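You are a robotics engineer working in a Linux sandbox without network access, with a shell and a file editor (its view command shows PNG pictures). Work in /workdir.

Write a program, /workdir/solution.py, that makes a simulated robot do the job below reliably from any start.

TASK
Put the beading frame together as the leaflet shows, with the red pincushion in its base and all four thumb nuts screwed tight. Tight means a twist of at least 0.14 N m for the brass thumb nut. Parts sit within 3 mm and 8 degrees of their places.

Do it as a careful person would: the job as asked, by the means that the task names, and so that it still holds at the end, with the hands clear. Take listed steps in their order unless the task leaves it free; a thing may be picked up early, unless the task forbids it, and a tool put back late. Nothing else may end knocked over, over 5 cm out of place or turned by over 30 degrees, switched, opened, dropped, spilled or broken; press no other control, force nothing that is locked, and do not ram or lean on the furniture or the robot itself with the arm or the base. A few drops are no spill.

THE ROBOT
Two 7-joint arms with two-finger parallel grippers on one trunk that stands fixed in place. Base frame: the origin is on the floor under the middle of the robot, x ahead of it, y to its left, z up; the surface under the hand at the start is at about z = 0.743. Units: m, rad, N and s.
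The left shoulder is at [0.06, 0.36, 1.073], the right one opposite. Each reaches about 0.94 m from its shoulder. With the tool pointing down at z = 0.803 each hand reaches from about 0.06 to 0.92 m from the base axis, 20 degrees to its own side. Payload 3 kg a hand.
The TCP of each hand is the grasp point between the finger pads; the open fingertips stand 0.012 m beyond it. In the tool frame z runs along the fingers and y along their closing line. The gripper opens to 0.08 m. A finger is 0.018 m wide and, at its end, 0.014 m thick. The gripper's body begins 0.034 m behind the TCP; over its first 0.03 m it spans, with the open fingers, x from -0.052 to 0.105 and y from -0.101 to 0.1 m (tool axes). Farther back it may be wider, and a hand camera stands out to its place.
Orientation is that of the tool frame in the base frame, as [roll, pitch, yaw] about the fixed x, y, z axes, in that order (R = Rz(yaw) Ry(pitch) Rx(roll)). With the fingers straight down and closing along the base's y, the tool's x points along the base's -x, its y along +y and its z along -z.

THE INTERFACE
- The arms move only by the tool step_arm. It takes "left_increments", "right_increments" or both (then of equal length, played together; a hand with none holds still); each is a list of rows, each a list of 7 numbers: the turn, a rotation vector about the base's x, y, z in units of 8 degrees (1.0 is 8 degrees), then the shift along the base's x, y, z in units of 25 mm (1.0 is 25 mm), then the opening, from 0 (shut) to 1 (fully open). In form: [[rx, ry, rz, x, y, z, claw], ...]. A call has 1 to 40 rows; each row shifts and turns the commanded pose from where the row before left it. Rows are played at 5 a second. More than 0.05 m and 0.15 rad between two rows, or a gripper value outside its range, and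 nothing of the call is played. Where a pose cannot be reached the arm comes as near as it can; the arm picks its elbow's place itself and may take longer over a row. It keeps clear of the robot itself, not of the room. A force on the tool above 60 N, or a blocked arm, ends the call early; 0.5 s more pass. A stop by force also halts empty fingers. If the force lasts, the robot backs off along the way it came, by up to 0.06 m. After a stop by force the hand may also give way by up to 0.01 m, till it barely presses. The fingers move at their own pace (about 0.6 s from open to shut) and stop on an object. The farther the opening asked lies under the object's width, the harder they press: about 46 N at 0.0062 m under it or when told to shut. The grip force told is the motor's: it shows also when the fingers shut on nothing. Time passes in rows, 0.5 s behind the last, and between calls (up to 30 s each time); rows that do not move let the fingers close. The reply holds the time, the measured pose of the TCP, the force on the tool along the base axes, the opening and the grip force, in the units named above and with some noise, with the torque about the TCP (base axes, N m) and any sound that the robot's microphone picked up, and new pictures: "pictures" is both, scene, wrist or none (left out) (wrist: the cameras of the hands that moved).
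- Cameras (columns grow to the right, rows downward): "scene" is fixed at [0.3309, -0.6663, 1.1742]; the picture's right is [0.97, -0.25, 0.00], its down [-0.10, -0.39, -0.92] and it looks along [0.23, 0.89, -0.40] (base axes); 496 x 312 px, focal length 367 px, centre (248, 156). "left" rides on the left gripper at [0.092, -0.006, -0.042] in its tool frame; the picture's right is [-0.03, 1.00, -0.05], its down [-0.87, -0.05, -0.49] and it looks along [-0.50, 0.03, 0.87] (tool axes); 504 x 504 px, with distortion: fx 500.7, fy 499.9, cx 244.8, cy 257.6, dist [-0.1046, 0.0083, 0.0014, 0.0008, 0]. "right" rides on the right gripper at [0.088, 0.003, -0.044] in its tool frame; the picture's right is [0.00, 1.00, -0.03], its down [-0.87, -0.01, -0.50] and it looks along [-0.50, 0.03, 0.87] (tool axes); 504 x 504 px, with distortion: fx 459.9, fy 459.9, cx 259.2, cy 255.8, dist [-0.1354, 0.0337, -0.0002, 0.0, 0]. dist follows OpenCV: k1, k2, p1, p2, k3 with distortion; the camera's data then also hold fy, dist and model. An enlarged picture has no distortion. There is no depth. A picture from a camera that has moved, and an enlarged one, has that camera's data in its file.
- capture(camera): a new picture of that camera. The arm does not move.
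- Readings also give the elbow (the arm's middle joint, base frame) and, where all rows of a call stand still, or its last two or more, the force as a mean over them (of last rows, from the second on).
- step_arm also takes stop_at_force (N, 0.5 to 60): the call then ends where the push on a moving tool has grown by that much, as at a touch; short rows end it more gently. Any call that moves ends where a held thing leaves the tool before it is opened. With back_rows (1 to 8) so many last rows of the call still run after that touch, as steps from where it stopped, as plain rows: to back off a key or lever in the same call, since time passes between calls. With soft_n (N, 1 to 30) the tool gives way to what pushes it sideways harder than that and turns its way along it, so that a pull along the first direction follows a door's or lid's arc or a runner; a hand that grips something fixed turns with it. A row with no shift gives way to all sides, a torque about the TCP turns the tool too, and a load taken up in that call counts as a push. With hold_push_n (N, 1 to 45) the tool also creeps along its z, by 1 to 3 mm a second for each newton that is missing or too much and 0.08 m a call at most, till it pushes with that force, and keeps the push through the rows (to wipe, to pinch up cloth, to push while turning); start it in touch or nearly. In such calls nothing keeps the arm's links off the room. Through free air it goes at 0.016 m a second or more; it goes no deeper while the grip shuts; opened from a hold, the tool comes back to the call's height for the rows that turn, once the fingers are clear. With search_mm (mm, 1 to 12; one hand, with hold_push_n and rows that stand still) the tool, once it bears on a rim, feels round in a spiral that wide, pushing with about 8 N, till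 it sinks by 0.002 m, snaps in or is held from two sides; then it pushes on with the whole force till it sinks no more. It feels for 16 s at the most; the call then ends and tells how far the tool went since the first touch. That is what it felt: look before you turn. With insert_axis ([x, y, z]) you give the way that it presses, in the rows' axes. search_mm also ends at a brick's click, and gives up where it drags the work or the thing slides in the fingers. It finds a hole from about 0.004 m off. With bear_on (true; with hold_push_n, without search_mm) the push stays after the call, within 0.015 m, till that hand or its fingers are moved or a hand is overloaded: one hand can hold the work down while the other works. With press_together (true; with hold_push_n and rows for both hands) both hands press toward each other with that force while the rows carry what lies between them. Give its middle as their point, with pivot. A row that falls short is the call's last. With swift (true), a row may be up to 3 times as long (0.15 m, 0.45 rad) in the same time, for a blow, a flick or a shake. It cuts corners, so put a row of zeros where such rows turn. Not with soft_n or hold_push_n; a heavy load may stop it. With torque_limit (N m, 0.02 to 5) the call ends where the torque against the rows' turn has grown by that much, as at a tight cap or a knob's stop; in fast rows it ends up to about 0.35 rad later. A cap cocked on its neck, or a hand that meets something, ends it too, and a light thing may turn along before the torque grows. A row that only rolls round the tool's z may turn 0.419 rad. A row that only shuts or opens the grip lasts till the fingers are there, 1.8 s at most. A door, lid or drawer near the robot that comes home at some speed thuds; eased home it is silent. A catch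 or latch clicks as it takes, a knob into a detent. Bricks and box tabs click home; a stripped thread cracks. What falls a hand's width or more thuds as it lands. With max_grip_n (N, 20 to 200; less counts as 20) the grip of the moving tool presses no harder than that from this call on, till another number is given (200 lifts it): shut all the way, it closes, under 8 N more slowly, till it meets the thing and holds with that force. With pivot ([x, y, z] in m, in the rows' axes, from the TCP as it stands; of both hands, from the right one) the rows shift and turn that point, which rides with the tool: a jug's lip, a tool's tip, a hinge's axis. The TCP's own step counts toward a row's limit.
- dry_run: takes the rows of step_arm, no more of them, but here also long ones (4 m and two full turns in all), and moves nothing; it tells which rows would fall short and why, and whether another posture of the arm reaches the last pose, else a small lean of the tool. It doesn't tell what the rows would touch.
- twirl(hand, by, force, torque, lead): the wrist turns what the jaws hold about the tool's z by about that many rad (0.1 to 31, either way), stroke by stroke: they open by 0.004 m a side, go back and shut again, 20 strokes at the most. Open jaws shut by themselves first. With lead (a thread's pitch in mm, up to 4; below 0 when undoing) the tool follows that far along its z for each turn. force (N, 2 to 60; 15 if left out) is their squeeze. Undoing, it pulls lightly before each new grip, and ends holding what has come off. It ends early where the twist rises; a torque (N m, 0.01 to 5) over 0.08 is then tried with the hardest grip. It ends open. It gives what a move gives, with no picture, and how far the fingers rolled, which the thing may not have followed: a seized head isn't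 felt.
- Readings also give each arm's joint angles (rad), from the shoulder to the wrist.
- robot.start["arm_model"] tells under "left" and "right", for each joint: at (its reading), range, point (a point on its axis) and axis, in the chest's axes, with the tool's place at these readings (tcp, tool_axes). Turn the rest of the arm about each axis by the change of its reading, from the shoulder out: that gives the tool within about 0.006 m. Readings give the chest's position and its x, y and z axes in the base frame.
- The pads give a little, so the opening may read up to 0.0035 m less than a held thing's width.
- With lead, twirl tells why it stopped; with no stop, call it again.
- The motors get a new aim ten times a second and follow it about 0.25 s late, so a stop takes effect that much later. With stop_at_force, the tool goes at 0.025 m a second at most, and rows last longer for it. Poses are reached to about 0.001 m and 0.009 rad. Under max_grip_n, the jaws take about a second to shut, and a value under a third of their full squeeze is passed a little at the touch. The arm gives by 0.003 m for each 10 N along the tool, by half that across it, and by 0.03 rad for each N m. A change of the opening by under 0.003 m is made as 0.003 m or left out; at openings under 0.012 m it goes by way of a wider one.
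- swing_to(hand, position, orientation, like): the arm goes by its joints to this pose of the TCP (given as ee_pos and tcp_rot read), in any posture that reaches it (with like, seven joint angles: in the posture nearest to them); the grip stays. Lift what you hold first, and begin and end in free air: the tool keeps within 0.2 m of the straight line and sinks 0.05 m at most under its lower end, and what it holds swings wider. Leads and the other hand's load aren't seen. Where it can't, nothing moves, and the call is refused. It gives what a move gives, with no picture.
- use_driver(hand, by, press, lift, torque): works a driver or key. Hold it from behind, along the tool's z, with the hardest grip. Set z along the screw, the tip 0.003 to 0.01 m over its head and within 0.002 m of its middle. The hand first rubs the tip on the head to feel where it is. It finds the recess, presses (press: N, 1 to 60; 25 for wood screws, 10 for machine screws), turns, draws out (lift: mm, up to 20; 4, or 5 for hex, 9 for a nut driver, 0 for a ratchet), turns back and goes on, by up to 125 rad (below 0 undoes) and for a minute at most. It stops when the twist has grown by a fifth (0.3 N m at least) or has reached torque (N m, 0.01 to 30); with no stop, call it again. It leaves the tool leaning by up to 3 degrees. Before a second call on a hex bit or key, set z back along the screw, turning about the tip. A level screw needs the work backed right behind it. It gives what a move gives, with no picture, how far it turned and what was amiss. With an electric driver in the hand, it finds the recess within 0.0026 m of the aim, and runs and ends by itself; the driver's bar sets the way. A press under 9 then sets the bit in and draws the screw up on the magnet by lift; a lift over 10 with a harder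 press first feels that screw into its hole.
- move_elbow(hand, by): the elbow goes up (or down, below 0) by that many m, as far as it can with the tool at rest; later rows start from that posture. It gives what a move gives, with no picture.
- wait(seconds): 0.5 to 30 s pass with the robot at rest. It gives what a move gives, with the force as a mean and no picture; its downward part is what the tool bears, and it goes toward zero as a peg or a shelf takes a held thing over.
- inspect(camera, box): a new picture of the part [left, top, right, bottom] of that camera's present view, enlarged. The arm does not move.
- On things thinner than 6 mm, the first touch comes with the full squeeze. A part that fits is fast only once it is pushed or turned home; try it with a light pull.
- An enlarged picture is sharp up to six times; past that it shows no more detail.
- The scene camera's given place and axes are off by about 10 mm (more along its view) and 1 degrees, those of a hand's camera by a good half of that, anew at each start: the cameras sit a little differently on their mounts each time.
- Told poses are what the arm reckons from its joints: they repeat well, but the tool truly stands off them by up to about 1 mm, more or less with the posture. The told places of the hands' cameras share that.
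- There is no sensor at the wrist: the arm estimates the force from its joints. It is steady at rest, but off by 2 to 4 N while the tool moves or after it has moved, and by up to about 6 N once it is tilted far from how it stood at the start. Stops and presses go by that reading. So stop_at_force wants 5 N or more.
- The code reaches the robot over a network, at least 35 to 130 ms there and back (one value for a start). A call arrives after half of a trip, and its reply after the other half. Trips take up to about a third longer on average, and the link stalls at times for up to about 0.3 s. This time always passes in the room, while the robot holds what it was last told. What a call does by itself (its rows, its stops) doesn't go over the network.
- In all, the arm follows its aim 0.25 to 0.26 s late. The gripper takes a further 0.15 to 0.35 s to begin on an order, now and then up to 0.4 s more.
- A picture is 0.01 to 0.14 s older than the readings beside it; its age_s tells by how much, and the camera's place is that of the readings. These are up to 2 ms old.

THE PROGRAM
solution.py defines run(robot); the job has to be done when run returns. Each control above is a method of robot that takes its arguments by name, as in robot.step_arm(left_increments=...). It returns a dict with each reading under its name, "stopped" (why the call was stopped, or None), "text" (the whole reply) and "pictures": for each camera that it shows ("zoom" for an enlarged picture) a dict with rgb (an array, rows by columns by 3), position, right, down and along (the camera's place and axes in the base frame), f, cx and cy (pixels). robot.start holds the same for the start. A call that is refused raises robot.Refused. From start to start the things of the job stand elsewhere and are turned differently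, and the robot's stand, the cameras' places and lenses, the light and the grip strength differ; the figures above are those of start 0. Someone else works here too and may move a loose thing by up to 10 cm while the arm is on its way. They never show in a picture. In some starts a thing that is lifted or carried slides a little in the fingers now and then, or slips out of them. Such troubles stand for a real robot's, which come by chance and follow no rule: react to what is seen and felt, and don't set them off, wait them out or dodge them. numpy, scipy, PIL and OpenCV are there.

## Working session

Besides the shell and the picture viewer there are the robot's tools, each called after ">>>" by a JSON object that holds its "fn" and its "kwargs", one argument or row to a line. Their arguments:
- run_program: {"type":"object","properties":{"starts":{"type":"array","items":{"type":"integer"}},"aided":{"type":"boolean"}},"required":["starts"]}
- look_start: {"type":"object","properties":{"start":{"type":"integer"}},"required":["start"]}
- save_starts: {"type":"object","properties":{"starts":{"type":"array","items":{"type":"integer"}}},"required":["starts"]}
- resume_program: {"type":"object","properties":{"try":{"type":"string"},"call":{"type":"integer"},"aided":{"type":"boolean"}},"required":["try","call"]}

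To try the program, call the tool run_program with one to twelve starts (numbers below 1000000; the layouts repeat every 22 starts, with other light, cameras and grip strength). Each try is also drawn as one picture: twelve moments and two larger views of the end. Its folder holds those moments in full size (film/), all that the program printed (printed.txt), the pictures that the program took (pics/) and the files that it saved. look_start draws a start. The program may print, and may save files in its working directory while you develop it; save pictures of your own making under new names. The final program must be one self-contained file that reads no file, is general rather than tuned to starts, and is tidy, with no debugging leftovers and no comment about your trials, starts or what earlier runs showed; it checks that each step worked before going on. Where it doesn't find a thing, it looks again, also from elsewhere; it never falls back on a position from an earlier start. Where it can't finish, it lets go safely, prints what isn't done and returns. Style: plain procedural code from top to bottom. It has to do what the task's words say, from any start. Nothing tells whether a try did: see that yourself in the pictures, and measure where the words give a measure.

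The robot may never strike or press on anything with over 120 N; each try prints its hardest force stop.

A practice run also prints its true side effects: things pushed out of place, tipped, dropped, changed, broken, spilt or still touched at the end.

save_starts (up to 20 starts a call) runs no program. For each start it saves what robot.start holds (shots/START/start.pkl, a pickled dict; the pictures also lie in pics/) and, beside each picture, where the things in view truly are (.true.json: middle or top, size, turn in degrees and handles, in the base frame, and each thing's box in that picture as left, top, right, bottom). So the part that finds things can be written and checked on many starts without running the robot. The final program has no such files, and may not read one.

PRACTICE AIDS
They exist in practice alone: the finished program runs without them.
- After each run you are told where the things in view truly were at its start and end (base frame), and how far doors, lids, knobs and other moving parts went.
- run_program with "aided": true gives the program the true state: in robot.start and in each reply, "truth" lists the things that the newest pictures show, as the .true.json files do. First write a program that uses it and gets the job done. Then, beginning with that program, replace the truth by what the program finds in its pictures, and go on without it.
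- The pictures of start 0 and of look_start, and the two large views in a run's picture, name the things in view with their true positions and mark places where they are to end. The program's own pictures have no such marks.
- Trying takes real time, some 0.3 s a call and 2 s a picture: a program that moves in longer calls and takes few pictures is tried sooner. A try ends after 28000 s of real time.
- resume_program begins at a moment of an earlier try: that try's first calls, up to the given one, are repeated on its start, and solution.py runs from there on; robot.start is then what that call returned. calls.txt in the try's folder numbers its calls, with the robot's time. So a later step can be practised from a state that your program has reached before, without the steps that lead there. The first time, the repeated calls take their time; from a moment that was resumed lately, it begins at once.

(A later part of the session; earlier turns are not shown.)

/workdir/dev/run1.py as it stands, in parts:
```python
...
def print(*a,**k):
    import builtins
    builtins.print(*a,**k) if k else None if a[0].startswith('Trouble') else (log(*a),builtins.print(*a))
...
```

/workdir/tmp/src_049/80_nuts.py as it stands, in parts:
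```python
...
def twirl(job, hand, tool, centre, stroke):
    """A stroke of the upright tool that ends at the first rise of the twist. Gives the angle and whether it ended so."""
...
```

>>> {"fn": "run_program", "kwargs": {
  "starts": [306,307,308,309,310,311]
}}

```text
start 306: the program ran to its end; ended at 6812 s after 2791 calls; force stops 0; side effects: none; picture: runs/049_start306/film.png
truly, at the start (base frame, m): red pincushion middle [0.549, -0.186, 0.771], turned 36.0 degrees; frame leg middle [0.81, -0.046, 0.804], turned -86.0 degrees; frame leg middle [0.824, -0.1, 0.804], turned -167.0 degrees; frame leg middle [0.756, -0.06, 0.804], turned -171.0 degrees; frame leg middle [0.77, -0.114, 0.804], turned -168.0 degrees; side slat middle [0.772, 0.316, 0.771], turned 123.0 degrees; taped roller middle [0.673, 0.387, 0.777], turned -134.0 degrees; side slat middle [0.734, 0.363, 0.771], turned 120.0 degrees; taped roller middle [0.651, 0.433, 0.777], turned 42.0 degrees; brass thumb nut middle [0.867, -0.307, 0.754], turned -38.0 degrees; brass thumb nut middle [0.802, -0.188, 0.763], turned 162.0 degrees; brass thumb nut middle [0.901, -0.114, 0.754], turned 142.0 degrees; brass thumb nut middle [0.632, -0.095, 0.754], turned -42.0 degrees; beading frame base middle [0.683, 0.089, 0.76], turned -76.0 degrees; purple flower trim middle [0.722, -0.401, 0.769], turned -53.0 degrees; leg block middle [0.754, -0.089, 0.757], turned -76.0 degrees
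truly, at the end (base frame, m): red pincushion middle [0.683, 0.089, 0.782], turned 31.0 degrees; frame leg middle [0.643, -0.019, 0.81], turned -79.0 degrees; frame leg middle [0.769, 0.012, 0.81], turned -170.0 degrees; frame leg middle [0.723, 0.196, 0.81], turned 101.0 degrees; side slat middle [0.661, 0.181, 0.838], turned 104.0 degrees; taped roller middle [0.62, 0.074, 0.849], turned 104.0 degrees; side slat middle [0.706, -0.002, 0.838], turned -76.0 degrees; taped roller middle [0.747, 0.105, 0.849], turned -76.0 degrees; brass thumb nut middle [0.769, 0.012, 0.862], turned 168.0 degrees; brass thumb nut middle [0.643, -0.019, 0.862], turned -177.0 degrees; brass thumb nut middle [0.959, -0.083, 0.754], turned 141.0 degrees; brass thumb nut middle [0.723, 0.196, 0.862], turned 96.0 degrees
A nut is down and has stood 0.22 N m or more three times.
A nut is down and has stood 0.24 N m or more three times.
A nut is down and has stood 0.22 N m or more three times.
Trouble: the nut has moved.
Trouble: the nut cannot be brought to its place.
Trouble: the nut cannot be brought to its place.
Trouble: the nut cannot be brought to its place.
Trouble: the nut cannot be brought to its place.
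Trouble: the nut cannot be brought to its place.
Trouble: the nut cannot be brought to its place.
Trouble: the nut cannot be brought to its place.
Trouble: the nut cannot be brought to its place.
Trouble: the nut cannot be brought to its place.
Trouble: the nut cannot be brought to its place.
Trouble: the nut cannot be brought to its place.
Trouble: the nut cannot be brought to its place.
Trouble: the nut cannot be brought to its place.
Trouble: the nut cannot be brought to its place.
Trouble: the nut cannot be brought to its place.
Trouble: the nut cannot be brought to its place.
Trouble: the nut cannot be brought to its place.
Trouble: the nut cannot be brought to its place.
Trouble: the nut cannot be brought to its place.
Trouble: the nut cannot be brought to its place.
Trouble: the nut cannot be brought to its place.
Trouble: the nut cannot be brought to its place.
Trouble: the nut cannot be brought to its place.
Trouble: the nut cannot be brought to its place.
Trouble: the nut cannot be brought to its place.
Trouble: the nut cannot be brought to its place.
Trouble: the nut cannot be brought to its place.
Trouble: the nut cannot be brought to its place.
Trouble: the nut cannot be brought to its place.
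Trouble: the nut cannot be brought to its place.
Trouble: the nut cannot be brought to its place.
Trouble: the nut cannot be brought to its place.
Trouble: the nut cannot be brought to its place.
Trouble: the nut cannot be brought to its place.
Trouble: the nut cannot be brought to its place.
Trouble: the nut cannot be brought to its place.
Trouble: the nut cannot be brought to its place.
Trouble: the nut cannot be brought to its place.
Trouble: the nut cannot be brought to its place.
Not done: nut.

start 307: the program ran to its end; ended at 2184 s after 1247 calls; force stops 0; side effects: none; picture: runs/049_start307/film.png
truly, at the start (base frame, m): red pincushion middle [0.531, -0.137, 0.762], turned 78.0 degrees; frame leg middle [0.749, -0.101, 0.794], turned 88.0 degrees; frame leg middle [0.747, -0.154, 0.794], turned -14.0 degrees; frame leg middle [0.695, -0.099, 0.794], turned 83.0 degrees; frame leg middle [0.694, -0.153, 0.794], turned 88.0 degrees; side slat middle [0.725, 0.334, 0.764], turned 110.0 degrees; taped roller middle [0.688, 0.431, 0.77], turned -163.0 degrees; side slat middle [0.718, 0.389, 0.764], turned 111.0 degrees; taped roller middle [0.662, 0.466, 0.77], turned -159.0 degrees; brass thumb nut middle [0.713, -0.323, 0.746], turned -170.0 degrees; brass thumb nut middle [0.638, -0.194, 0.746], turned 111.0 degrees; brass thumb nut middle [0.534, -0.009, 0.746], turned -167.0 degrees; brass thumb nut middle [0.525, -0.063, 0.746], turned 1.0 degrees; nut board middle [0.601, -0.276, 0.744], turned -108.0 degrees; purple flower trim middle [0.56, -0.392, 0.76], turned -62.0 degrees; pink flower trim middle [0.623, -0.402, 0.76], turned -25.0 degrees
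truly, at the end (base frame, m): red pincushion middle [0.664, 0.129, 0.773], turned 82.0 degrees; frame leg middle [0.64, 0.02, 0.8], turned 131.0 degrees; frame leg middle [0.554, 0.112, 0.8], turned -50.0 degrees; frame leg middle [0.774, 0.145, 0.8], turned 41.0 degrees; side slat middle [0.597, 0.066, 0.827], turned 43.0 degrees; taped roller middle [0.707, 0.083, 0.837], turned -137.0 degrees; side slat middle [0.731, 0.191, 0.827], turned 43.0 degrees; taped roller middle [0.621, 0.174, 0.837], turned -137.0 degrees; brass thumb nut middle [0.64, 0.02, 0.85], turned 26.0 degrees; brass thumb nut middle [0.554, 0.112, 0.85], turned 164.0 degrees; brass thumb nut middle [0.774, 0.145, 0.85], turned -95.0 degrees; brass thumb nut middle [0.688, 0.237, 0.85], turned 66.0 degrees
A nut is down and has stood 0.27 N m or more three times.
A nut is down and has stood 0.26 N m or more three times.
A nut is down and has stood 0.23 N m or more three times.
A nut is down and has stood 0.24 N m or more three times.
The frame is together and its four nuts are tight.

start 308: the program ran to its end; ended at 2206 s after 1265 calls; force stops 0; side effects: none; picture: runs/049_start308/film.png
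truly, at the start (base frame, m): red pincushion middle [0.76, -0.07, 0.766], turned 88.0 degrees; frame leg middle [0.702, -0.054, 0.796], turned 71.0 degrees; frame leg middle [0.685, -0.103, 0.796], turned 157.0 degrees; frame leg middle [0.652, -0.037, 0.796], turned 174.0 degrees; frame leg middle [0.635, -0.086, 0.796], turned 71.0 degrees; side slat middle [0.535, 0.36, 0.767], turned 92.0 degrees; taped roller middle [0.552, 0.452, 0.772], turned -174.0 degrees; side slat middle [0.551, 0.411, 0.767], turned 95.0 degrees; taped roller middle [0.544, 0.505, 0.772], turned 4.0 degrees; brass thumb nut middle [0.48, 0.132, 0.75], turned -179.0 degrees; brass thumb nut middle [0.535, -0.239, 0.75], turned 47.0 degrees; brass thumb nut middle [0.478, -0.137, 0.75], turned -8.0 degrees; brass thumb nut middle [0.706, -0.192, 0.759], turned 176.0 degrees; leg block middle [0.636, -0.059, 0.753], turned -109.0 degrees; nut board middle [0.655, -0.215, 0.748], turned -93.0 degrees; pink flower trim middle [0.617, -0.357, 0.765], turned -14.0 degrees
truly, at the end (base frame, m): red pincushion middle [0.625, 0.154, 0.776], turned 93.0 degrees; frame leg middle [0.541, 0.087, 0.802], turned 71.0 degrees; frame leg middle [0.657, 0.052, 0.802], turned 160.0 degrees; frame leg middle [0.708, 0.222, 0.802], turned 160.0 degrees; side slat middle [0.649, 0.239, 0.828], turned 74.0 degrees; taped roller middle [0.683, 0.137, 0.838], turned -106.0 degrees; side slat middle [0.599, 0.07, 0.828], turned 74.0 degrees; taped roller middle [0.566, 0.172, 0.838], turned 74.0 degrees; brass thumb nut middle [0.541, 0.087, 0.851], turned -25.0 degrees; brass thumb nut middle [0.708, 0.222, 0.851], turned 5.0 degrees; brass thumb nut middle [0.592, 0.257, 0.851], turned -75.0 degrees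; brass thumb nut middle [0.657, 0.052, 0.851], turned 130.0 degrees
A nut is down and has stood 0.23 N m or more three times.
Trouble: the nut left the fingers.
Trouble: the nut lies otherwise than it seemed.
A nut is down and has stood 0.22 N m or more three times.
A nut is down and has stood 0.22 N m or more three times.
Trouble: something kept the fingers from the nut.
Trouble: the nut is not where it was seen.
Trouble: the nut lies otherwise than it seemed.
A nut is down and has stood 0.22 N m or more three times.
The frame is together and its four nuts are tight.

start 309: the program ran to its end; ended at 2288 s after 1182 calls; force stops 0; side effects: none; picture: runs/049_start309/film.png
truly, at the start (base frame, m): red pincushion middle [0.405, -0.04, 0.76], turned -99.0 degrees; frame leg middle [0.702, 0.084, 0.793], turned 3.0 degrees; frame leg middle [0.715, 0.03, 0.793], turned 104.0 degrees; frame leg middle [0.648, 0.071, 0.793], turned -80.0 degrees; frame leg middle [0.661, 0.016, 0.793], turned -75.0 degrees; side slat middle [0.587, 0.436, 0.761], turned 128.0 degrees; taped roller middle [0.534, 0.53, 0.767], turned -145.0 degrees; side slat middle [0.558, 0.492, 0.761], turned 118.0 degrees; taped roller middle [0.507, 0.564, 0.767], turned 37.0 degrees; brass thumb nut middle [0.498, 0.189, 0.743], turned -111.0 degrees; brass thumb nut middle [0.557, -0.153, 0.743], turned -4.0 degrees; brass thumb nut middle [0.744, -0.046, 0.743], turned -110.0 degrees; brass thumb nut middle [0.522, 0.133, 0.743], turned -9.0 degrees; bar board middle [0.553, 0.503, 0.746], turned -53.0 degrees; leg block middle [0.646, 0.041, 0.746], turned -76.0 degrees; beading frame base middle [0.648, 0.24, 0.749], turned -79.0 degrees
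truly, at the end (base frame, m): red pincushion middle [0.65, 0.241, 0.771], turned -100.0 degrees; frame leg middle [0.569, 0.323, 0.799], turned 8.0 degrees; frame leg middle [0.73, 0.159, 0.799], turned 97.0 degrees; frame leg middle [0.697, 0.346, 0.799], turned -83.0 degrees; frame leg middle [0.602, 0.137, 0.799], turned -80.0 degrees; side slat middle [0.633, 0.335, 0.827], turned 100.0 degrees; taped roller middle [0.585, 0.23, 0.838], turned 100.0 degrees; side slat middle [0.667, 0.148, 0.827], turned 100.0 degrees; taped roller middle [0.714, 0.253, 0.838], turned -80.0 degrees; brass thumb nut middle [0.602, 0.137, 0.851], turned 154.0 degrees; brass thumb nut middle [0.569, 0.323, 0.851], turned 67.0 degrees; brass thumb nut middle [0.697, 0.346, 0.851], turned 103.0 degrees; brass thumb nut middle [0.73, 0.159, 0.851], turned -29.0 degrees
A nut is down and has stood 0.24 N m or more three times.
A nut is down and has stood 0.23 N m or more three times.
A nut is down and has stood 0.24 N m or more three times.
A nut is down and has stood 0.22 N m or more three times.
The frame is together and its four nuts are tight.

start 310: the program ran to its end; ended at 2392 s after 1257 calls; force stops 0; side effects: none; picture: runs/049_start310/film.png
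truly, at the start (base frame, m): red pincushion middle [0.514, -0.284, 0.757], turned 91.0 degrees; frame leg middle [0.697, -0.159, 0.79], turned 87.0 degrees; frame leg middle [0.695, -0.215, 0.79], turned -107.0 degrees; frame leg middle [0.642, -0.157, 0.79], turned -93.0 degrees; frame leg middle [0.639, -0.213, 0.79], turned -97.0 degrees; side slat middle [0.568, 0.21, 0.757], turned 111.0 degrees; taped roller middle [0.56, 0.315, 0.763], turned -163.0 degrees; side slat middle [0.555, 0.266, 0.757], turned 113.0 degrees; taped roller middle [0.546, 0.362, 0.763], turned 17.0 degrees; brass thumb nut middle [0.492, -0.082, 0.74], turned 163.0 degrees; brass thumb nut middle [0.671, -0.418, 0.74], turned 166.0 degrees; brass thumb nut middle [0.626, -0.354, 0.75], turned 2.0 degrees; brass thumb nut middle [0.758, -0.231, 0.74], turned 142.0 degrees; bar board middle [0.568, 0.29, 0.743], turned -73.0 degrees; beading frame base middle [0.683, 0.012, 0.746], turned -90.0 degrees; nut board middle [0.623, -0.312, 0.738], turned -101.0 degrees
truly, at the end (base frame, m): red pincushion middle [0.683, 0.012, 0.768], turned 124.0 degrees; frame leg middle [0.746, -0.083, 0.796], turned 88.0 degrees; frame leg middle [0.619, 0.107, 0.796], turned -95.0 degrees; frame leg middle [0.748, 0.106, 0.796], turned -94.0 degrees; frame leg middle [0.617, -0.082, 0.796], turned -93.0 degrees; side slat middle [0.683, 0.107, 0.823], turned 89.0 degrees; taped roller middle [0.619, 0.014, 0.834], turned 90.0 degrees; side slat middle [0.682, -0.082, 0.823], turned -91.0 degrees; taped roller middle [0.747, 0.012, 0.834], turned 90.0 degrees; brass thumb nut middle [0.748, 0.106, 0.848], turned -161.0 degrees; brass thumb nut middle [0.746, -0.083, 0.848], turned 61.0 degrees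; brass thumb nut middle [0.619, 0.107, 0.848], turned 34.0 degrees; brass thumb nut middle [0.617, -0.082, 0.848], turned -123.0 degrees
Trouble: something kept the fingers from the slat.
A nut is down and has stood 0.23 N m or more three times.
A nut is down and has stood 0.22 N m or more three times.
A nut is down and has stood 0.24 N m or more three times.
A nut is down and has stood 0.25 N m or more three times.
The frame is together and its four nuts are tight.

start 311: the program ran to its end; ended at 2324 s after 1278 calls; force stops 0; side effects: none; picture: runs/049_start311/film.png
truly, at the start (base frame, m): red pincushion middle [0.507, 0.005, 0.763], turned 114.0 degrees; frame leg middle [0.811, -0.155, 0.795], turned 86.0 degrees; frame leg middle [0.807, -0.21, 0.795], turned 171.0 degrees; frame leg middle [0.756, -0.151, 0.795], turned -179.0 degrees; frame leg middle [0.752, -0.206, 0.795], turned -5.0 degrees; side slat middle [0.733, 0.264, 0.764], turned 86.0 degrees; taped roller middle [0.777, 0.37, 0.77], turned 172.0 degrees; side slat middle [0.771, 0.307, 0.764], turned 77.0 degrees; taped roller middle [0.779, 0.414, 0.77], turned -12.0 degrees; brass thumb nut middle [0.761, -0.291, 0.746], turned 22.0 degrees; brass thumb nut middle [0.809, -0.259, 0.746], turned 157.0 degrees; brass thumb nut middle [0.526, -0.156, 0.746], turned -149.0 degrees; brass thumb nut middle [0.642, -0.298, 0.756], turned -22.0 degrees; beading frame base middle [0.676, 0.071, 0.752], turned -55.0 degrees; bar board middle [0.764, 0.34, 0.749], turned -102.0 degrees; nut board middle [0.594, -0.299, 0.744], turned -86.0 degrees
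truly, at the end (base frame, m): red pincushion middle [0.676, 0.071, 0.774], turned 116.0 degrees; frame leg middle [0.57, 0.111, 0.801], turned 31.0 degrees; frame leg middle [0.675, 0.184, 0.801], turned 122.0 degrees; frame leg middle [0.783, 0.031, 0.801], turned -59.0 degrees; frame leg middle [0.678, -0.042, 0.801], turned 32.0 degrees; side slat middle [0.622, 0.148, 0.829], turned 125.0 degrees; taped roller middle [0.728, 0.108, 0.84], turned -55.0 degrees; side slat middle [0.73, -0.005, 0.829], turned 125.0 degrees; taped roller middle [0.625, 0.035, 0.84], turned -55.0 degrees; brass thumb nut middle [0.678, -0.042, 0.853], turned -170.0 degrees; brass thumb nut middle [0.57, 0.111, 0.853], turned -72.0 degrees; brass thumb nut middle [0.675, 0.184, 0.853], turned -46.0 degrees; brass thumb nut middle [0.783, 0.031, 0.853], turned -118.0 degrees
A nut is down and has stood 0.23 N m or more three times.
A nut is down and has stood 0.23 N m or more three times.
A nut is down and has stood 0.21 N m or more three times.
A nut is down and has stood 0.22 N m or more three times.
The frame is together and its four nuts are tight.
```

View /workdir/runs/049_start306/film.png

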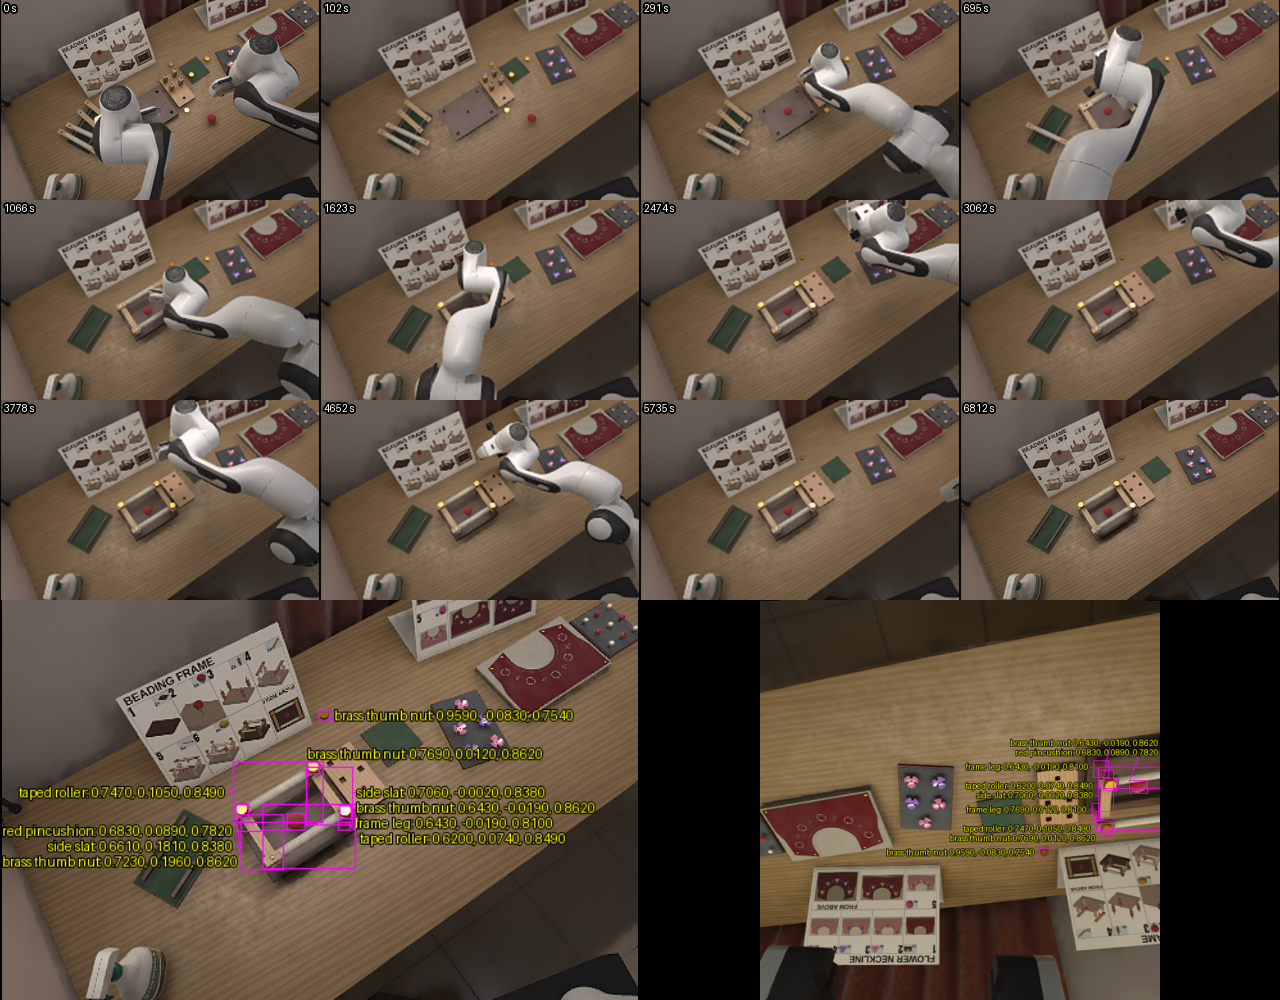

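```bash
cd /workdir; ls runs/049_start306 runs/049_start306/film; ls runs/049_start306/pics | wc -l;  ls runs/049_start306/pics | tail -5; sed -n '1,3p' runs/049_start306/calls.txt | cut -c1-200
```

```text
runs/049_start306:
calls.txt
film
film.png
pics
printed.txt
solution.py

runs/049_start306/film:
00_0s.png
01_102s.png
02_291s.png
03_695s.png
04_1066s.png
05_1623s.png
06_2474s.png
07_3062s.png
08_3778s.png
09_4652s.png
10_5735s.png
11_6812s.png
1358
990_zoom.png
993_zoom.json
993_zoom.png
996_zoom.json
996_zoom.png
1 1.2 s step_arm
2 2.3 s step_arm
3 4.1 s step_arm
```

>>> {"fn": "run_program", "kwargs": {
  "starts": [312,313,314,315,316,317]
}}

```text
start 312: the program ran to its end; ended at 3208 s after 1715 calls; force stops 0; side effects: none; picture: runs/050_start312/film.png
truly, at the start (base frame, m): red pincushion middle [0.529, -0.247, 0.771], turned 80.0 degrees; frame leg middle [0.75, -0.247, 0.802], turned 56.0 degrees; frame leg middle [0.721, -0.291, 0.802], turned 65.0 degrees; frame leg middle [0.706, -0.218, 0.802], turned 53.0 degrees; frame leg middle [0.677, -0.262, 0.802], turned 56.0 degrees; side slat middle [0.722, 0.164, 0.775], turned -85.0 degrees; taped roller middle [0.697, 0.252, 0.78], turned -170.0 degrees; side slat middle [0.718, 0.211, 0.775], turned 95.0 degrees; taped roller middle [0.709, 0.306, 0.78], turned 5.0 degrees; brass thumb nut middle [0.753, -0.346, 0.755], turned -127.0 degrees; brass thumb nut middle [0.837, -0.414, 0.755], turned 84.0 degrees; brass thumb nut middle [0.609, -0.307, 0.766], turned -63.0 degrees; brass thumb nut middle [0.73, -0.407, 0.755], turned 140.0 degrees; nut board middle [0.617, -0.359, 0.754], turned -112.0 degrees; purple flower trim middle [0.602, -0.494, 0.768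], turned -76.0 degrees; pink flower trim middle [0.575, -0.56, 0.768], turned -113.0 degrees
truly, at the end (base frame, m): red pincushion middle [0.758, -0.021, 0.781], turned -61.0 degrees; frame leg middle [0.712, 0.075, 0.808], turned 81.0 degrees; frame leg middle [0.804, -0.119, 0.808], turned 80.0 degrees; frame leg middle [0.832, 0.057, 0.808], turned 78.0 degrees; frame leg middle [0.684, -0.1, 0.808], turned 78.0 degrees; side slat middle [0.745, -0.11, 0.834], turned 81.0 degrees; taped roller middle [0.818, -0.031, 0.844], turned -99.0 degrees; side slat middle [0.772, 0.065, 0.834], turned -99.0 degrees; taped roller middle [0.699, -0.012, 0.844], turned -99.0 degrees; brass thumb nut middle [0.804, -0.119, 0.856], turned 36.0 degrees; brass thumb nut middle [0.832, 0.057, 0.856], turned -144.0 degrees; brass thumb nut middle [0.712, 0.075, 0.856], turned 141.0 degrees; brass thumb nut middle [0.684, -0.1, 0.856], turned 78.0 degrees
Trouble: the leg left the fingers.
A nut is down and has stood 0.22 N m or more three times.
A nut is down and has stood 0.27 N m or more three times.
A nut is down and has stood 0.22 N m or more three times.
Trouble: the nut cannot be brought to its place.
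A nut is down and has stood 0.22 N m or more three times.
The frame is together and its four nuts are tight.

start 313: the program ran to its end; ended at 1958 s after 1143 calls; force stops 0; side effects: none; picture: runs/050_start313/film.png
truly, at the start (base frame, m): red pincushion middle [0.347, -0.283, 0.771], turned -64.0 degrees; frame leg middle [0.712, -0.149, 0.803], turned 153.0 degrees; frame leg middle [0.696, -0.202, 0.803], turned -20.0 degrees; frame leg middle [0.66, -0.133, 0.803], turned 73.0 degrees; frame leg middle [0.644, -0.186, 0.803], turned 156.0 degrees; side slat middle [0.68, 0.292, 0.773], turned 59.0 degrees; taped roller middle [0.728, 0.386, 0.779], turned 154.0 degrees; side slat middle [0.72, 0.337, 0.773], turned 55.0 degrees; taped roller middle [0.75, 0.43, 0.779], turned -26.0 degrees; brass thumb nut middle [0.502, -0.073, 0.754], turned 72.0 degrees; brass thumb nut middle [0.673, -0.302, 0.754], turned -100.0 degrees; brass thumb nut middle [0.526, -0.304, 0.764], turned 172.0 degrees; brass thumb nut middle [0.478, -0.213, 0.754], turned -108.0 degrees; glue bottle middle [0.477, 0.357, 0.835], turned -172.0 degrees; beading frame base middle [0.629, 0.088, 0.76], turned -148.0 degrees; nut board middle [0.568, -0.309, 0.752], turned -100.0 degrees
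truly, at the end (base frame, m): red pincushion middle [0.629, 0.09, 0.782], turned -101.0 degrees; frame leg middle [0.742, 0.083, 0.809], turned -61.0 degrees; frame leg middle [0.582, -0.011, 0.809], turned -63.0 degrees; side slat middle [0.549, 0.044, 0.836], turned 30.0 degrees; taped roller middle [0.597, 0.145, 0.847], turned -150.0 degrees; side slat middle [0.71, 0.139, 0.836], turned 31.0 degrees; taped roller middle [0.662, 0.036, 0.847], turned 30.0 degrees; brass thumb nut middle [0.742, 0.083, 0.86], turned -131.0 degrees; brass thumb nut middle [0.582, -0.011, 0.86], turned -56.0 degrees; brass thumb nut middle [0.517, 0.099, 0.86], turned -37.0 degrees; brass thumb nut middle [0.678, 0.192, 0.86], turned -66.0 degrees
A nut is down and has stood 0.25 N m or more three times.
A nut is down and has stood 0.22 N m or more three times.
Trouble: the frame is not where it was.
A nut is down and has stood 0.22 N m or more three times.
A nut is down and has stood 0.22 N m or more three times.
The frame is together and its four nuts are tight.

start 314: the program ran to its end; ended at 2306 s after 1308 calls; force stops 0; side effects: none; picture: runs/050_start314/film.png
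truly, at the start (base frame, m): red pincushion middle [0.839, -0.293, 0.758], turned -132.0 degrees; frame leg middle [0.737, -0.12, 0.79], turned 99.0 degrees; frame leg middle [0.746, -0.175, 0.79], turned -90.0 degrees; frame leg middle [0.682, -0.129, 0.79], turned 99.0 degrees; frame leg middle [0.691, -0.184, 0.79], turned 99.0 degrees; side slat middle [0.619, 0.226, 0.76], turned -71.0 degrees; taped roller middle [0.603, 0.323, 0.766], turned 16.0 degrees; side slat middle [0.587, 0.263, 0.76], turned 117.0 degrees; taped roller middle [0.571, 0.364, 0.766], turned 19.0 degrees; brass thumb nut middle [0.55, -0.104, 0.741], turned -55.0 degrees; brass thumb nut middle [0.748, -0.324, 0.746], turned 88.0 degrees; brass thumb nut middle [0.786, -0.37, 0.741], turned 40.0 degrees; brass thumb nut middle [0.602, -0.25, 0.741], turned 115.0 degrees; beading frame base middle [0.663, 0.057, 0.747], turned -82.0 degrees; bar board middle [0.595, 0.294, 0.744], turned -71.0 degrees; leg block middle [0.678, -0.158, 0.744], turned -81.0 degrees
truly, at the end (base frame, m): red pincushion middle [0.662, 0.057, 0.768], turned -133.0 degrees; frame leg middle [0.74, -0.028, 0.796], turned 95.0 degrees; frame leg middle [0.612, -0.046, 0.796], turned -84.0 degrees; frame leg middle [0.713, 0.159, 0.796], turned 95.0 degrees; frame leg middle [0.586, 0.141, 0.796], turned 94.0 degrees; side slat middle [0.65, 0.151, 0.824], turned -82.0 degrees; taped roller middle [0.6, 0.048, 0.835], turned -82.0 degrees; side slat middle [0.676, -0.036, 0.824], turned 98.0 degrees; taped roller middle [0.727, 0.067, 0.835], turned -82.0 degrees; brass thumb nut middle [0.612, -0.046, 0.848], turned 133.0 degrees; brass thumb nut middle [0.74, -0.028, 0.848], turned 69.0 degrees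; brass thumb nut middle [0.713, 0.159, 0.848], turned 7.0 degrees; brass thumb nut middle [0.586, 0.141, 0.848], turned 55.0 degrees
Trouble: the roller did not go home.
A nut is down and has stood 0.25 N m or more three times.
A nut is down and has stood 0.23 N m or more three times.
A nut is down and has stood 0.22 N m or more three times.
Trouble: the nut left the fingers.
A nut is down and has stood 0.23 N m or more three times.
The frame is together and its four nuts are tight.

start 315: the program ran to its end; ended at 3405 s after 1977 calls; force stops 0; side effects: none; picture: runs/050_start315/film.png
truly, at the start (base frame, m): red pincushion middle [0.832, -0.317, 0.76], turned 168.0 degrees; frame leg middle [0.832, -0.167, 0.792], turned -105.0 degrees; frame leg middle [0.815, -0.219, 0.792], turned -122.0 degrees; frame leg middle [0.78, -0.151, 0.792], turned 73.0 degrees; frame leg middle [0.763, -0.203, 0.792], turned 73.0 degrees; side slat middle [0.799, 0.225, 0.761], turned 73.0 degrees; taped roller middle [0.838, 0.305, 0.767], turned 166.0 degrees; side slat middle [0.829, 0.261, 0.761], turned -109.0 degrees; taped roller middle [0.841, 0.365, 0.767], turned 168.0 degrees; brass thumb nut middle [0.662, -0.058, 0.743], turned 91.0 degrees; brass thumb nut middle [0.678, -0.365, 0.747], turned -87.0 degrees; brass thumb nut middle [0.889, -0.201, 0.743], turned -15.0 degrees; brass thumb nut middle [0.639, -0.274, 0.743], turned 101.0 degrees; glue bottle middle [0.569, 0.16, 0.824], turned 32.0 degrees; spray bottle middle [0.59, 0.308, 0.871], turned -145.0 degrees; beading frame base middle [0.819, 0.022, 0.749], turned -103.0 degrees
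truly, at the end (base frame, m): red pincushion middle [0.82, 0.022, 0.77], turned 176.0 degrees; frame leg middle [0.861, -0.083, 0.797], turned -103.0 degrees; frame leg middle [0.737, -0.054, 0.797], turned -103.0 degrees; frame leg middle [0.904, 0.097, 0.797], turned 75.0 degrees; frame leg middle [0.78, 0.126, 0.797], turned 77.0 degrees; side slat middle [0.799, -0.068, 0.825], turned 77.0 degrees; taped roller middle [0.883, 0.007, 0.835], turned 77.0 degrees; side slat middle [0.843, 0.112, 0.825], turned -103.0 degrees; taped roller middle [0.758, 0.036, 0.835], turned -103.0 degrees; brass thumb nut middle [0.78, 0.126, 0.848], turned -109.0 degrees; brass thumb nut middle [0.737, -0.054, 0.848], turned -74.0 degrees; brass thumb nut middle [0.904, 0.097, 0.848], turned -2.0 degrees; brass thumb nut middle [0.861, -0.083, 0.848], turned -176.0 degrees
A nut is down and has stood 0.22 N m or more three times.
A nut is down and has stood 0.22 N m or more three times.
A nut is down and has stood 0.30 N m or more three times.
A nut is down and has stood 0.23 N m or more three times.
The frame is together and its four nuts are tight.

start 316: the program ran to its end; ended at 2564 s after 1384 calls; force stops 0; side effects: none; picture: runs/050_start316/film.png
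truly, at the start (base frame, m): red pincushion middle [0.425, -0.082, 0.771], turned -92.0 degrees; frame leg middle [0.728, -0.152, 0.802], turned 83.0 degrees; frame leg middle [0.721, -0.205, 0.802], turned 83.0 degrees; frame leg middle [0.675, -0.145, 0.802], turned 68.0 degrees; frame leg middle [0.668, -0.198, 0.802], turned 83.0 degrees; side slat middle [0.715, 0.248, 0.774], turned 73.0 degrees; taped roller middle [0.753, 0.363, 0.779], turned 161.0 degrees; side slat middle [0.744, 0.298, 0.774], turned 70.0 degrees; taped roller middle [0.789, 0.391, 0.779], turned -21.0 degrees; brass thumb nut middle [0.573, 0.078, 0.755], turned -128.0 degrees; brass thumb nut middle [0.534, -0.035, 0.755], turned 0.0 degrees; brass thumb nut middle [0.778, -0.284, 0.755], turned 0.0 degrees; brass thumb nut middle [0.508, -0.384, 0.755], turned 121.0 degrees; nut board middle [0.63, -0.322, 0.753], turned -104.0 degrees; bar board middle [0.761, 0.316, 0.758], turned -111.0 degrees; purple flower trim middle [0.553, -0.463, 0.77], turned -71.0 degrees
truly, at the end (base frame, m): red pincushion middle [0.706, 0.048, 0.781], turned -94.0 degrees; frame leg middle [0.647, -0.045, 0.808], turned 88.0 degrees; frame leg middle [0.642, 0.136, 0.808], turned 90.0 degrees; frame leg middle [0.766, 0.14, 0.808], turned 88.0 degrees; frame leg middle [0.771, -0.041, 0.808], turned -2.0 degrees; side slat middle [0.704, 0.138, 0.835], turned 92.0 degrees; taped roller middle [0.645, 0.046, 0.845], turned 91.0 degrees; side slat middle [0.709, -0.043, 0.835], turned -88.0 degrees; taped roller middle [0.768, 0.049, 0.845], turned -88.0 degrees; brass thumb nut middle [0.771, -0.041, 0.858], turned 115.0 degrees; brass thumb nut middle [0.766, 0.14, 0.858], turned -6.0 degrees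; brass thumb nut middle [0.642, 0.136, 0.858], turned 44.0 degrees; brass thumb nut middle [0.647, -0.045, 0.858], turned -30.0 degrees
A nut is down and has stood 0.22 N m or more three times.
Trouble: the fingers did not close on the nut as they should.
Trouble: the nut is not where it was seen.
A nut is down and has stood 0.22 N m or more three times.
A nut is down and has stood 0.22 N m or more three times.
A nut is down and has stood 0.23 N m or more three times.
The frame is together and its four nuts are tight.

start 317: the program ran to its end; ended at 2088 s after 1318 calls; force stops 0; side effects: none; picture: runs/050_start317/film.png
truly, at the start (base frame, m): red pincushion middle [0.871, 0.199, 0.77], turned 5.0 degrees; frame leg middle [0.687, 0.154, 0.801], turned 33.0 degrees; frame leg middle [0.715, 0.109, 0.801], turned 40.0 degrees; frame leg middle [0.641, 0.126, 0.801], turned 19.0 degrees; frame leg middle [0.67, 0.081, 0.801], turned 122.0 degrees; side slat middle [0.522, 0.506, 0.771], turned -84.0 degrees; taped roller middle [0.518, 0.591, 0.777], turned -173.0 degrees; side slat middle [0.529, 0.548, 0.771], turned 100.0 degrees; taped roller middle [0.527, 0.643, 0.777], turned -173.0 degrees; brass thumb nut middle [0.607, -0.024, 0.753], turned 109.0 degrees; brass thumb nut middle [0.712, -0.064, 0.763], turned -126.0 degrees; brass thumb nut middle [0.615, -0.102, 0.753], turned -152.0 degrees; brass thumb nut middle [0.801, -0.037, 0.753], turned -147.0 degrees; beading frame base middle [0.669, 0.345, 0.759], turned -65.0 degrees; bar board middle [0.521, 0.567, 0.757], turned -83.0 degrees; purple flower trim middle [0.677, -0.183, 0.768], turned -43.0 degrees
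truly, at the end (base frame, m): red pincushion middle [0.668, 0.345, 0.78], turned -91.0 degrees; frame leg middle [0.763, 0.289, 0.807], turned 22.0 degrees; frame leg middle [0.65, 0.237, 0.807], turned 23.0 degrees; frame leg middle [0.574, 0.401, 0.807], turned 23.0 degrees; frame leg middle [0.687, 0.453, 0.807], turned 111.0 degrees; side slat middle [0.706, 0.263, 0.833], turned -65.0 degrees; taped roller middle [0.613, 0.319, 0.844], turned 115.0 degrees; side slat middle [0.631, 0.428, 0.833], turned 115.0 degrees; taped roller middle [0.725, 0.372, 0.844], turned 115.0 degrees; brass thumb nut middle [0.574, 0.401, 0.857], turned 76.0 degrees; brass thumb nut middle [0.763, 0.289, 0.857], turned -75.0 degrees; brass thumb nut middle [0.687, 0.453, 0.857], turned -106.0 degrees; brass thumb nut middle [0.65, 0.237, 0.857], turned 120.0 degrees
A nut is down and has stood 0.18 N m or more three times.
A nut is down and has stood 0.19 N m or more three times.
A nut is down and has stood 0.24 N m or more three times.
A nut is down and has stood 0.20 N m or more three times.
The frame is together and its four nuts are tight.
```

```bash
cd /workdir && cmp solution.py tmp/solution_049.py && cmp solution.py runs/050_start317/solution.py && echo same && wc -l solution.py
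```

```text
same
2328 solution.py
```

View /workdir/runs/050_start317/film.png

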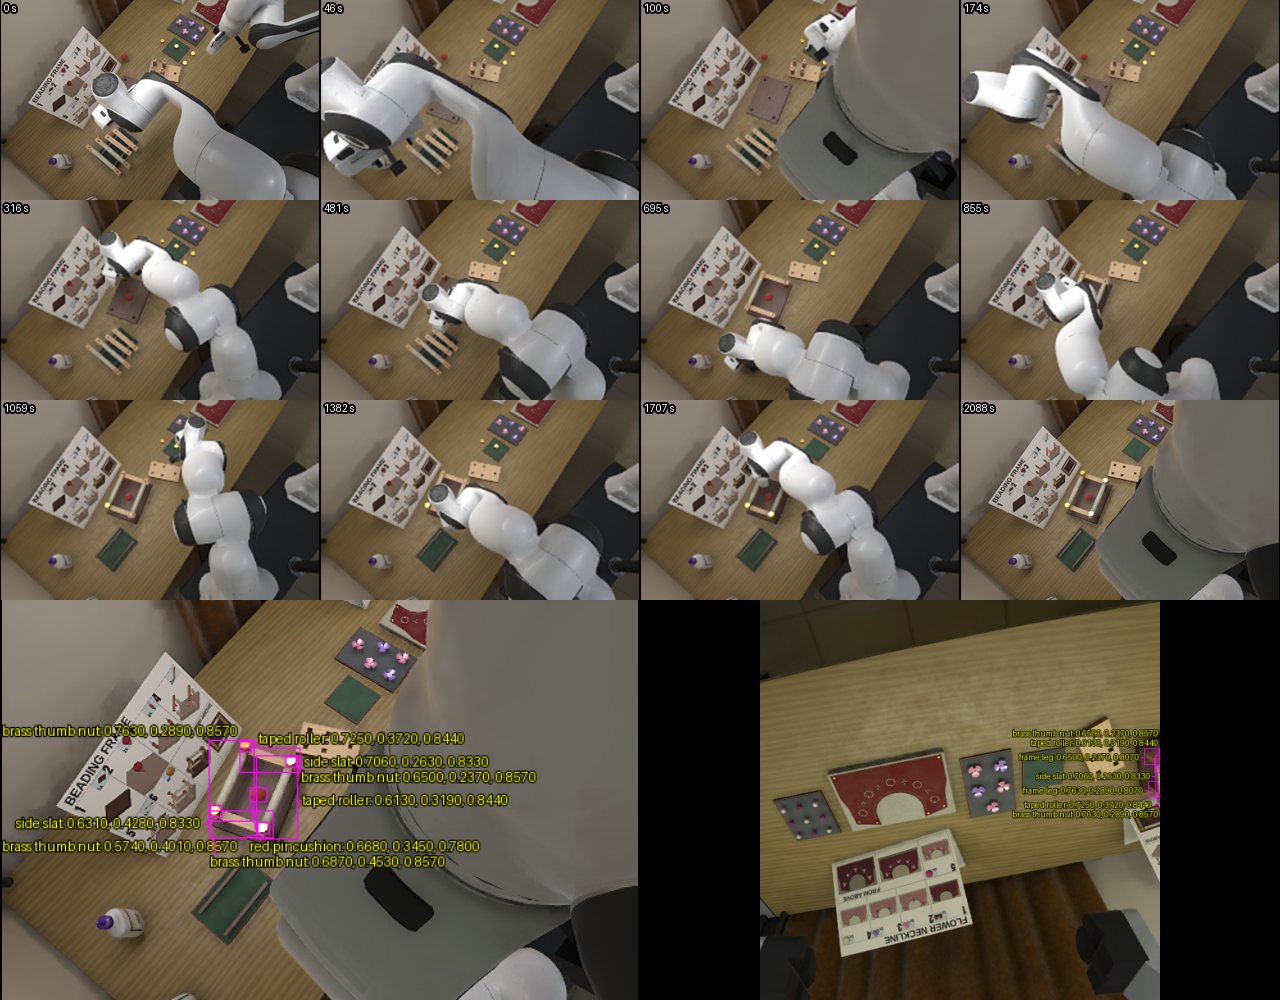

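View /workdir/runs/050_start312/film.png

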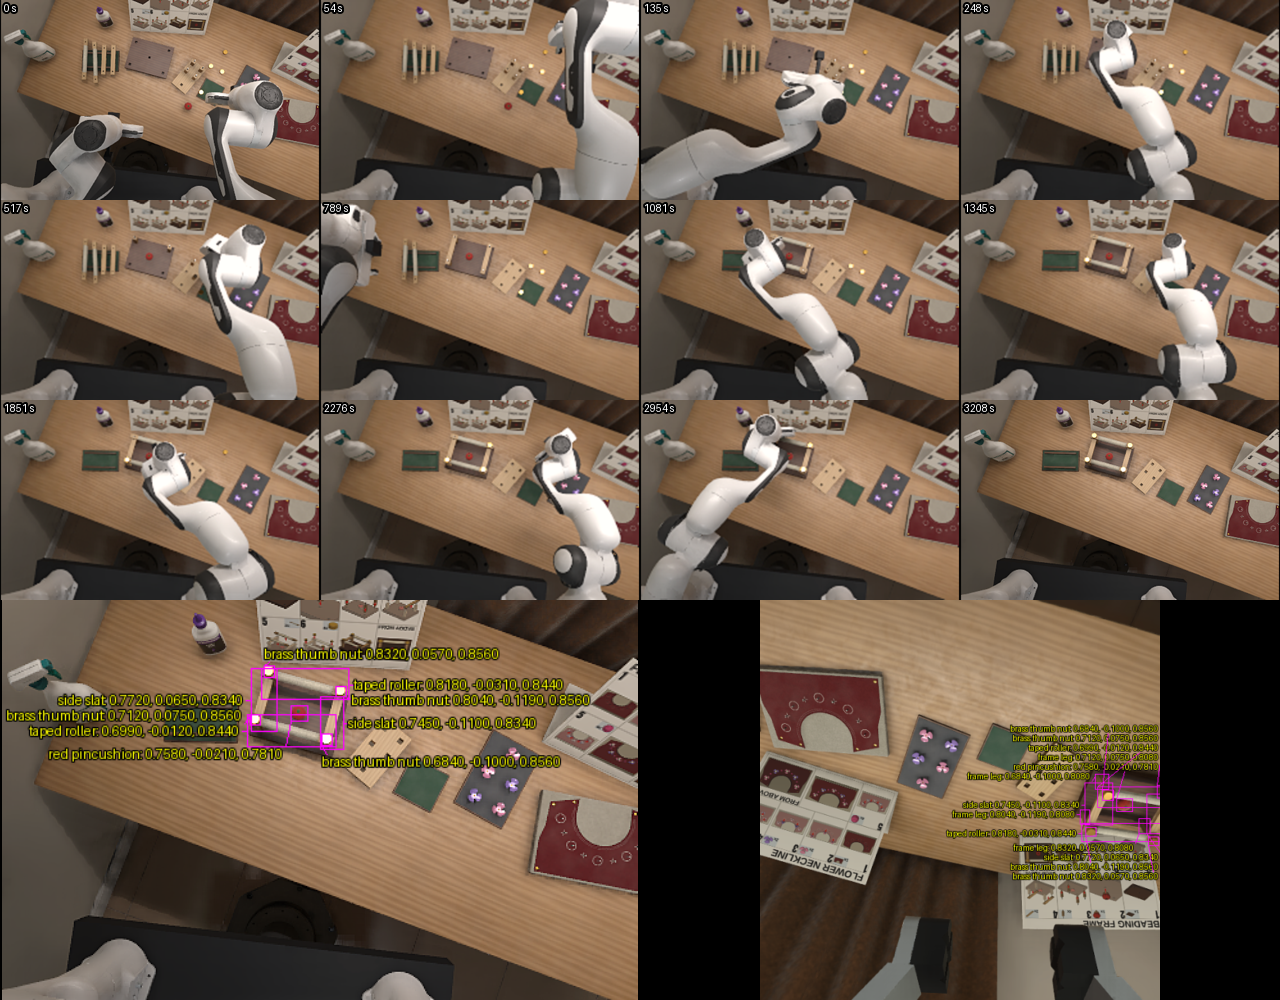

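```bash
cd /workdir && cat > tmp/meas.py <<'E'
import numpy as np, itertools
D={307:([(640,20),(554,112),(774,145),(688,237)],[(597,66),(707,83),(731,191),(621,174)],(664,129),43,[131,-50,41]),
308:([(541,87),(708,222),(592,257),(657,52)],[(649,239),(683,137),(599,70),(566,172)],(625,154),74,[71,160,160]),
309:([(602,137),(569,323),(697,346),(730,159)],[(633,335),(585,230),(667,148),(714,253)],(650,241),100,[8,97,-83,-80]),
310:([(748,106),(746,-83),(619,107),(617,-82)],[(683,107),(619,14),(682,-82),(747,12)],(683,12),90,[88,-95,-94,-93]),
311:([(678,-42),(570,111),(675,184),(783,31)],[(622,148),(728,108),(730,-5),(625,35)],(676,71),125,[31,122,-59,32]),
312:([(804,-119),(832,57),(712,75),(684,-100)],[(745,-110),(818,-31),(772,65),(699,-12)],(758,-21),81,[81,80,78,78]),
313:([(742,83),(582,-11),(517,99),(678,192)],[(549,44),(597,145),(710,139),(662,36)],(629,90),30,[-61,-63]),
314:([(612,-46),(740,-28),(713,159),(586,141)],[(650,151),(600,48),(676,-36),(727,67)],(662,57),98,[95,-84,95,94]),
315:([(780,126),(737,-54),(904,97),(861,-83)],[(799,-68),(883,7),(843,112),(758,36)],(820,22),77,[-103,-103,75,77]),
316:([(771,-41),(766,140),(642,136),(647,-45)],[(704,138),(645,46),(709,-43),(768,49)],(706,48),92,[88,90,88,-2]),
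317:([(574,401),(763,289),(687,453),(650,237)],[(706,263),(613,319),(631,428),(725,372)],(668,345),115,[22,23,23,111])}
for s,(N,B,c,h,L) in D.items():
    N=np.array(N,float);M=np.array([(a+b)/2 for a,b in itertools.combinations(N,2)])
    print(s,'bars %.1f mm'%max(np.linalg.norm(M-b,axis=1).min() for b in B),'cushion %.1f mm'%np.linalg.norm(N.mean(0)-c),'legs',max(abs((l-h+45)%90-45) for l in L),'deg')
E
python3 tmp/meas.py; grep -n twirl runs/050_start317/calls.txt | awk -F: '{print $2}' | awk '{printf "%s ",$1}'; echo; awk '$4=="inspect"||$4=="wait"{printf "%s ",$1}' runs/050_start317/calls.txt | tr ' ' '\n' | awk '$1>560' | tr '\n' ' '; grep -h twirl runs/048_start302/detail.txt | tail -2 | cut -c1-600; cat dev/b0.py
```

```text
307 bars 0.5 mm cushion 0.5 mm legs 3 deg
308 bars 1.1 mm cushion 0.7 mm legs 4 deg
309 bars 1.0 mm cushion 0.6 mm legs 3 deg
310 bars 1.8 mm cushion 0.5 mm legs 5 deg
311 bars 1.1 mm cushion 0.5 mm legs 4 deg
312 bars 1.1 mm cushion 0.8 mm legs 3 deg
313 bars 1.5 mm cushion 1.1 mm legs 3 deg
314 bars 1.6 mm cushion 0.9 mm legs 4 deg
315 bars 1.1 mm cushion 0.7 mm legs 2 deg
316 bars 0.7 mm cushion 0.7 mm legs 4 deg
317 bars 1.1 mm cushion 0.5 mm legs 4 deg
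653 655 825 827 829 836 1054 1056 1058 1215 1217 1219 1226 
561 563 564 567 568 570 571 573 574 576 577 583 584 591 592 594 595 597 598 612 613 615 616 735 736 738 739 742 743 745 746 748 749 751 752 759 760 762 763 765 766 769 770 784 785 787 788 955 956 958 959 962 963 967 968 970 971 973 974 981 982 986 987 989 990 992 993 1007 1008 1012 1013 1119 1120 1124 1125 1128 1129 1133 1134 1136 1137 1139 1140 1147 1148 1151 1152 1154 1155 1158 1159 1172 1173 1175 1176 1312 1313 1315 1316 950 1580.8 twirl r {'hand': 'right', 'by': 1.3962634015954636, 'torque': 0.05} [654.8  37.1 865.4] F [-0.4, -0.9, -0.8] T [0.16, -0.14, 0.03] w 0.0384 j7 -0.239 ['fingers rolled: 1.396', 'strokes: 2']
952 1598.6 twirl r {'hand': 'right', 'by': 1.3962634015954636, 'torque': 0.05} [655.5  36.5 865.2] F [2.2, 0.9, -1.3] T [0.21, 0.22, -0.12] w 0.0382 j7 1.011 ['fingers rolled: 1.169', 'strokes: 3', 'stopped: the twist at the wrist rose to the torque asked for']

def begin(robot,path,h):
    job=_restore(robot,path);job['aim'][h]=tool_pose(job,h);job['opening'][h]=0.0 if job['now'][h+'_grip_width']<.028 else job['now'][h+'_grip_width']
    _call(job,'capture',camera='scene')
    return job
def tru(job,h,*a):
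    T=job['now']['truth'];p=place_of(tool_pose(job,h))
    log(*a,[(t['name'][:5],t['yaw']) for t in T if 'slat' in t['name'] or ('nut' in t['name'] and length(p-t['centre'])<.04)],'Tz',job['now'][h+'_torque'][2],'Fz',job['now'][h+'_wrist_force'][2],'z %.1f'%(p[2]*1e3),'w',job['now'][h+'_grip_width'],'g',job['now'][h+'_grip_force'],'j7',job['now'][h+'_joint angles'][6],'t',job['now']['clock'])
```

```bash
cd /workdir && sed -n '724,737p' runs/050_start317/calls.txt; cat > solution.py <<'E'
import numpy as np
def run(robot):
    r=robot.start
    h=min(('left','right'),key=lambda h:r[h+'_ee_pos'][2])
    def tru(tag,r):
        T=robot.capture(camera=h)['truth'];p=np.array(r[h+'_ee_pos'])
        ex=[l for l in r['text'].split('\n') if l.startswith(('fingers','strokes','stopped'))]
        print(tag,[(t['name'][:5],t['yaw']) for t in T if 'slat' in t['name'] or ('nut' in t['name'] and np.linalg.norm(p-t['centre'])<.04)],'Tz',r[h+'_torque'][2],'z',p[2],'w',r[h+'_grip_width'],'g',r[h+'_grip_force'],ex)
    tru('start',r)
    for tq in (0.1,0.14,0.14,0.16,0.18,0.2,0.25):
        r=robot.twirl(hand=h,by=0.6,torque=tq);tru(tq,r)
        op=r[h+'_grip_width']/.08
        d=(robot.start[h+'_tcp_rot'][2]-r[h+'_tcp_rot'][2]+np.pi)%(2*np.pi)-np.pi
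        r=robot.step_arm(**{h+'_increments':[[0,0,np.degrees(d)/8/6,0,0,0,op]]*6})
    r=robot.step_arm(**{h+'_increments':[[0,0,0,0,0,0,0]]});tru('shut',r)
    for i in range(12):
        r=robot.step_arm(**{h+'_increments':[[0,0,.06,0,0,0,0]]});tru('undo',r)
    r=robot.step_arm(**{h+'_increments':[[0,0,0,0,0,0,op]]});tru('open',r)
E
```

```text
724 1020.4 s step_arm
725 1021.1 s step_arm
726 1022.3 s step_arm
727 1025.4 s step_arm
728 1027.0 s step_arm
729 1028.4 s step_arm
730 1029.7 s step_arm
731 1032.9 s step_arm
732 1034.4 s step_arm
733 1035.5 s step_arm
734 1037.4 s step_arm
735 1038.8 s wait
736 1038.8 s inspect
737 1039.8 s step_arm
```

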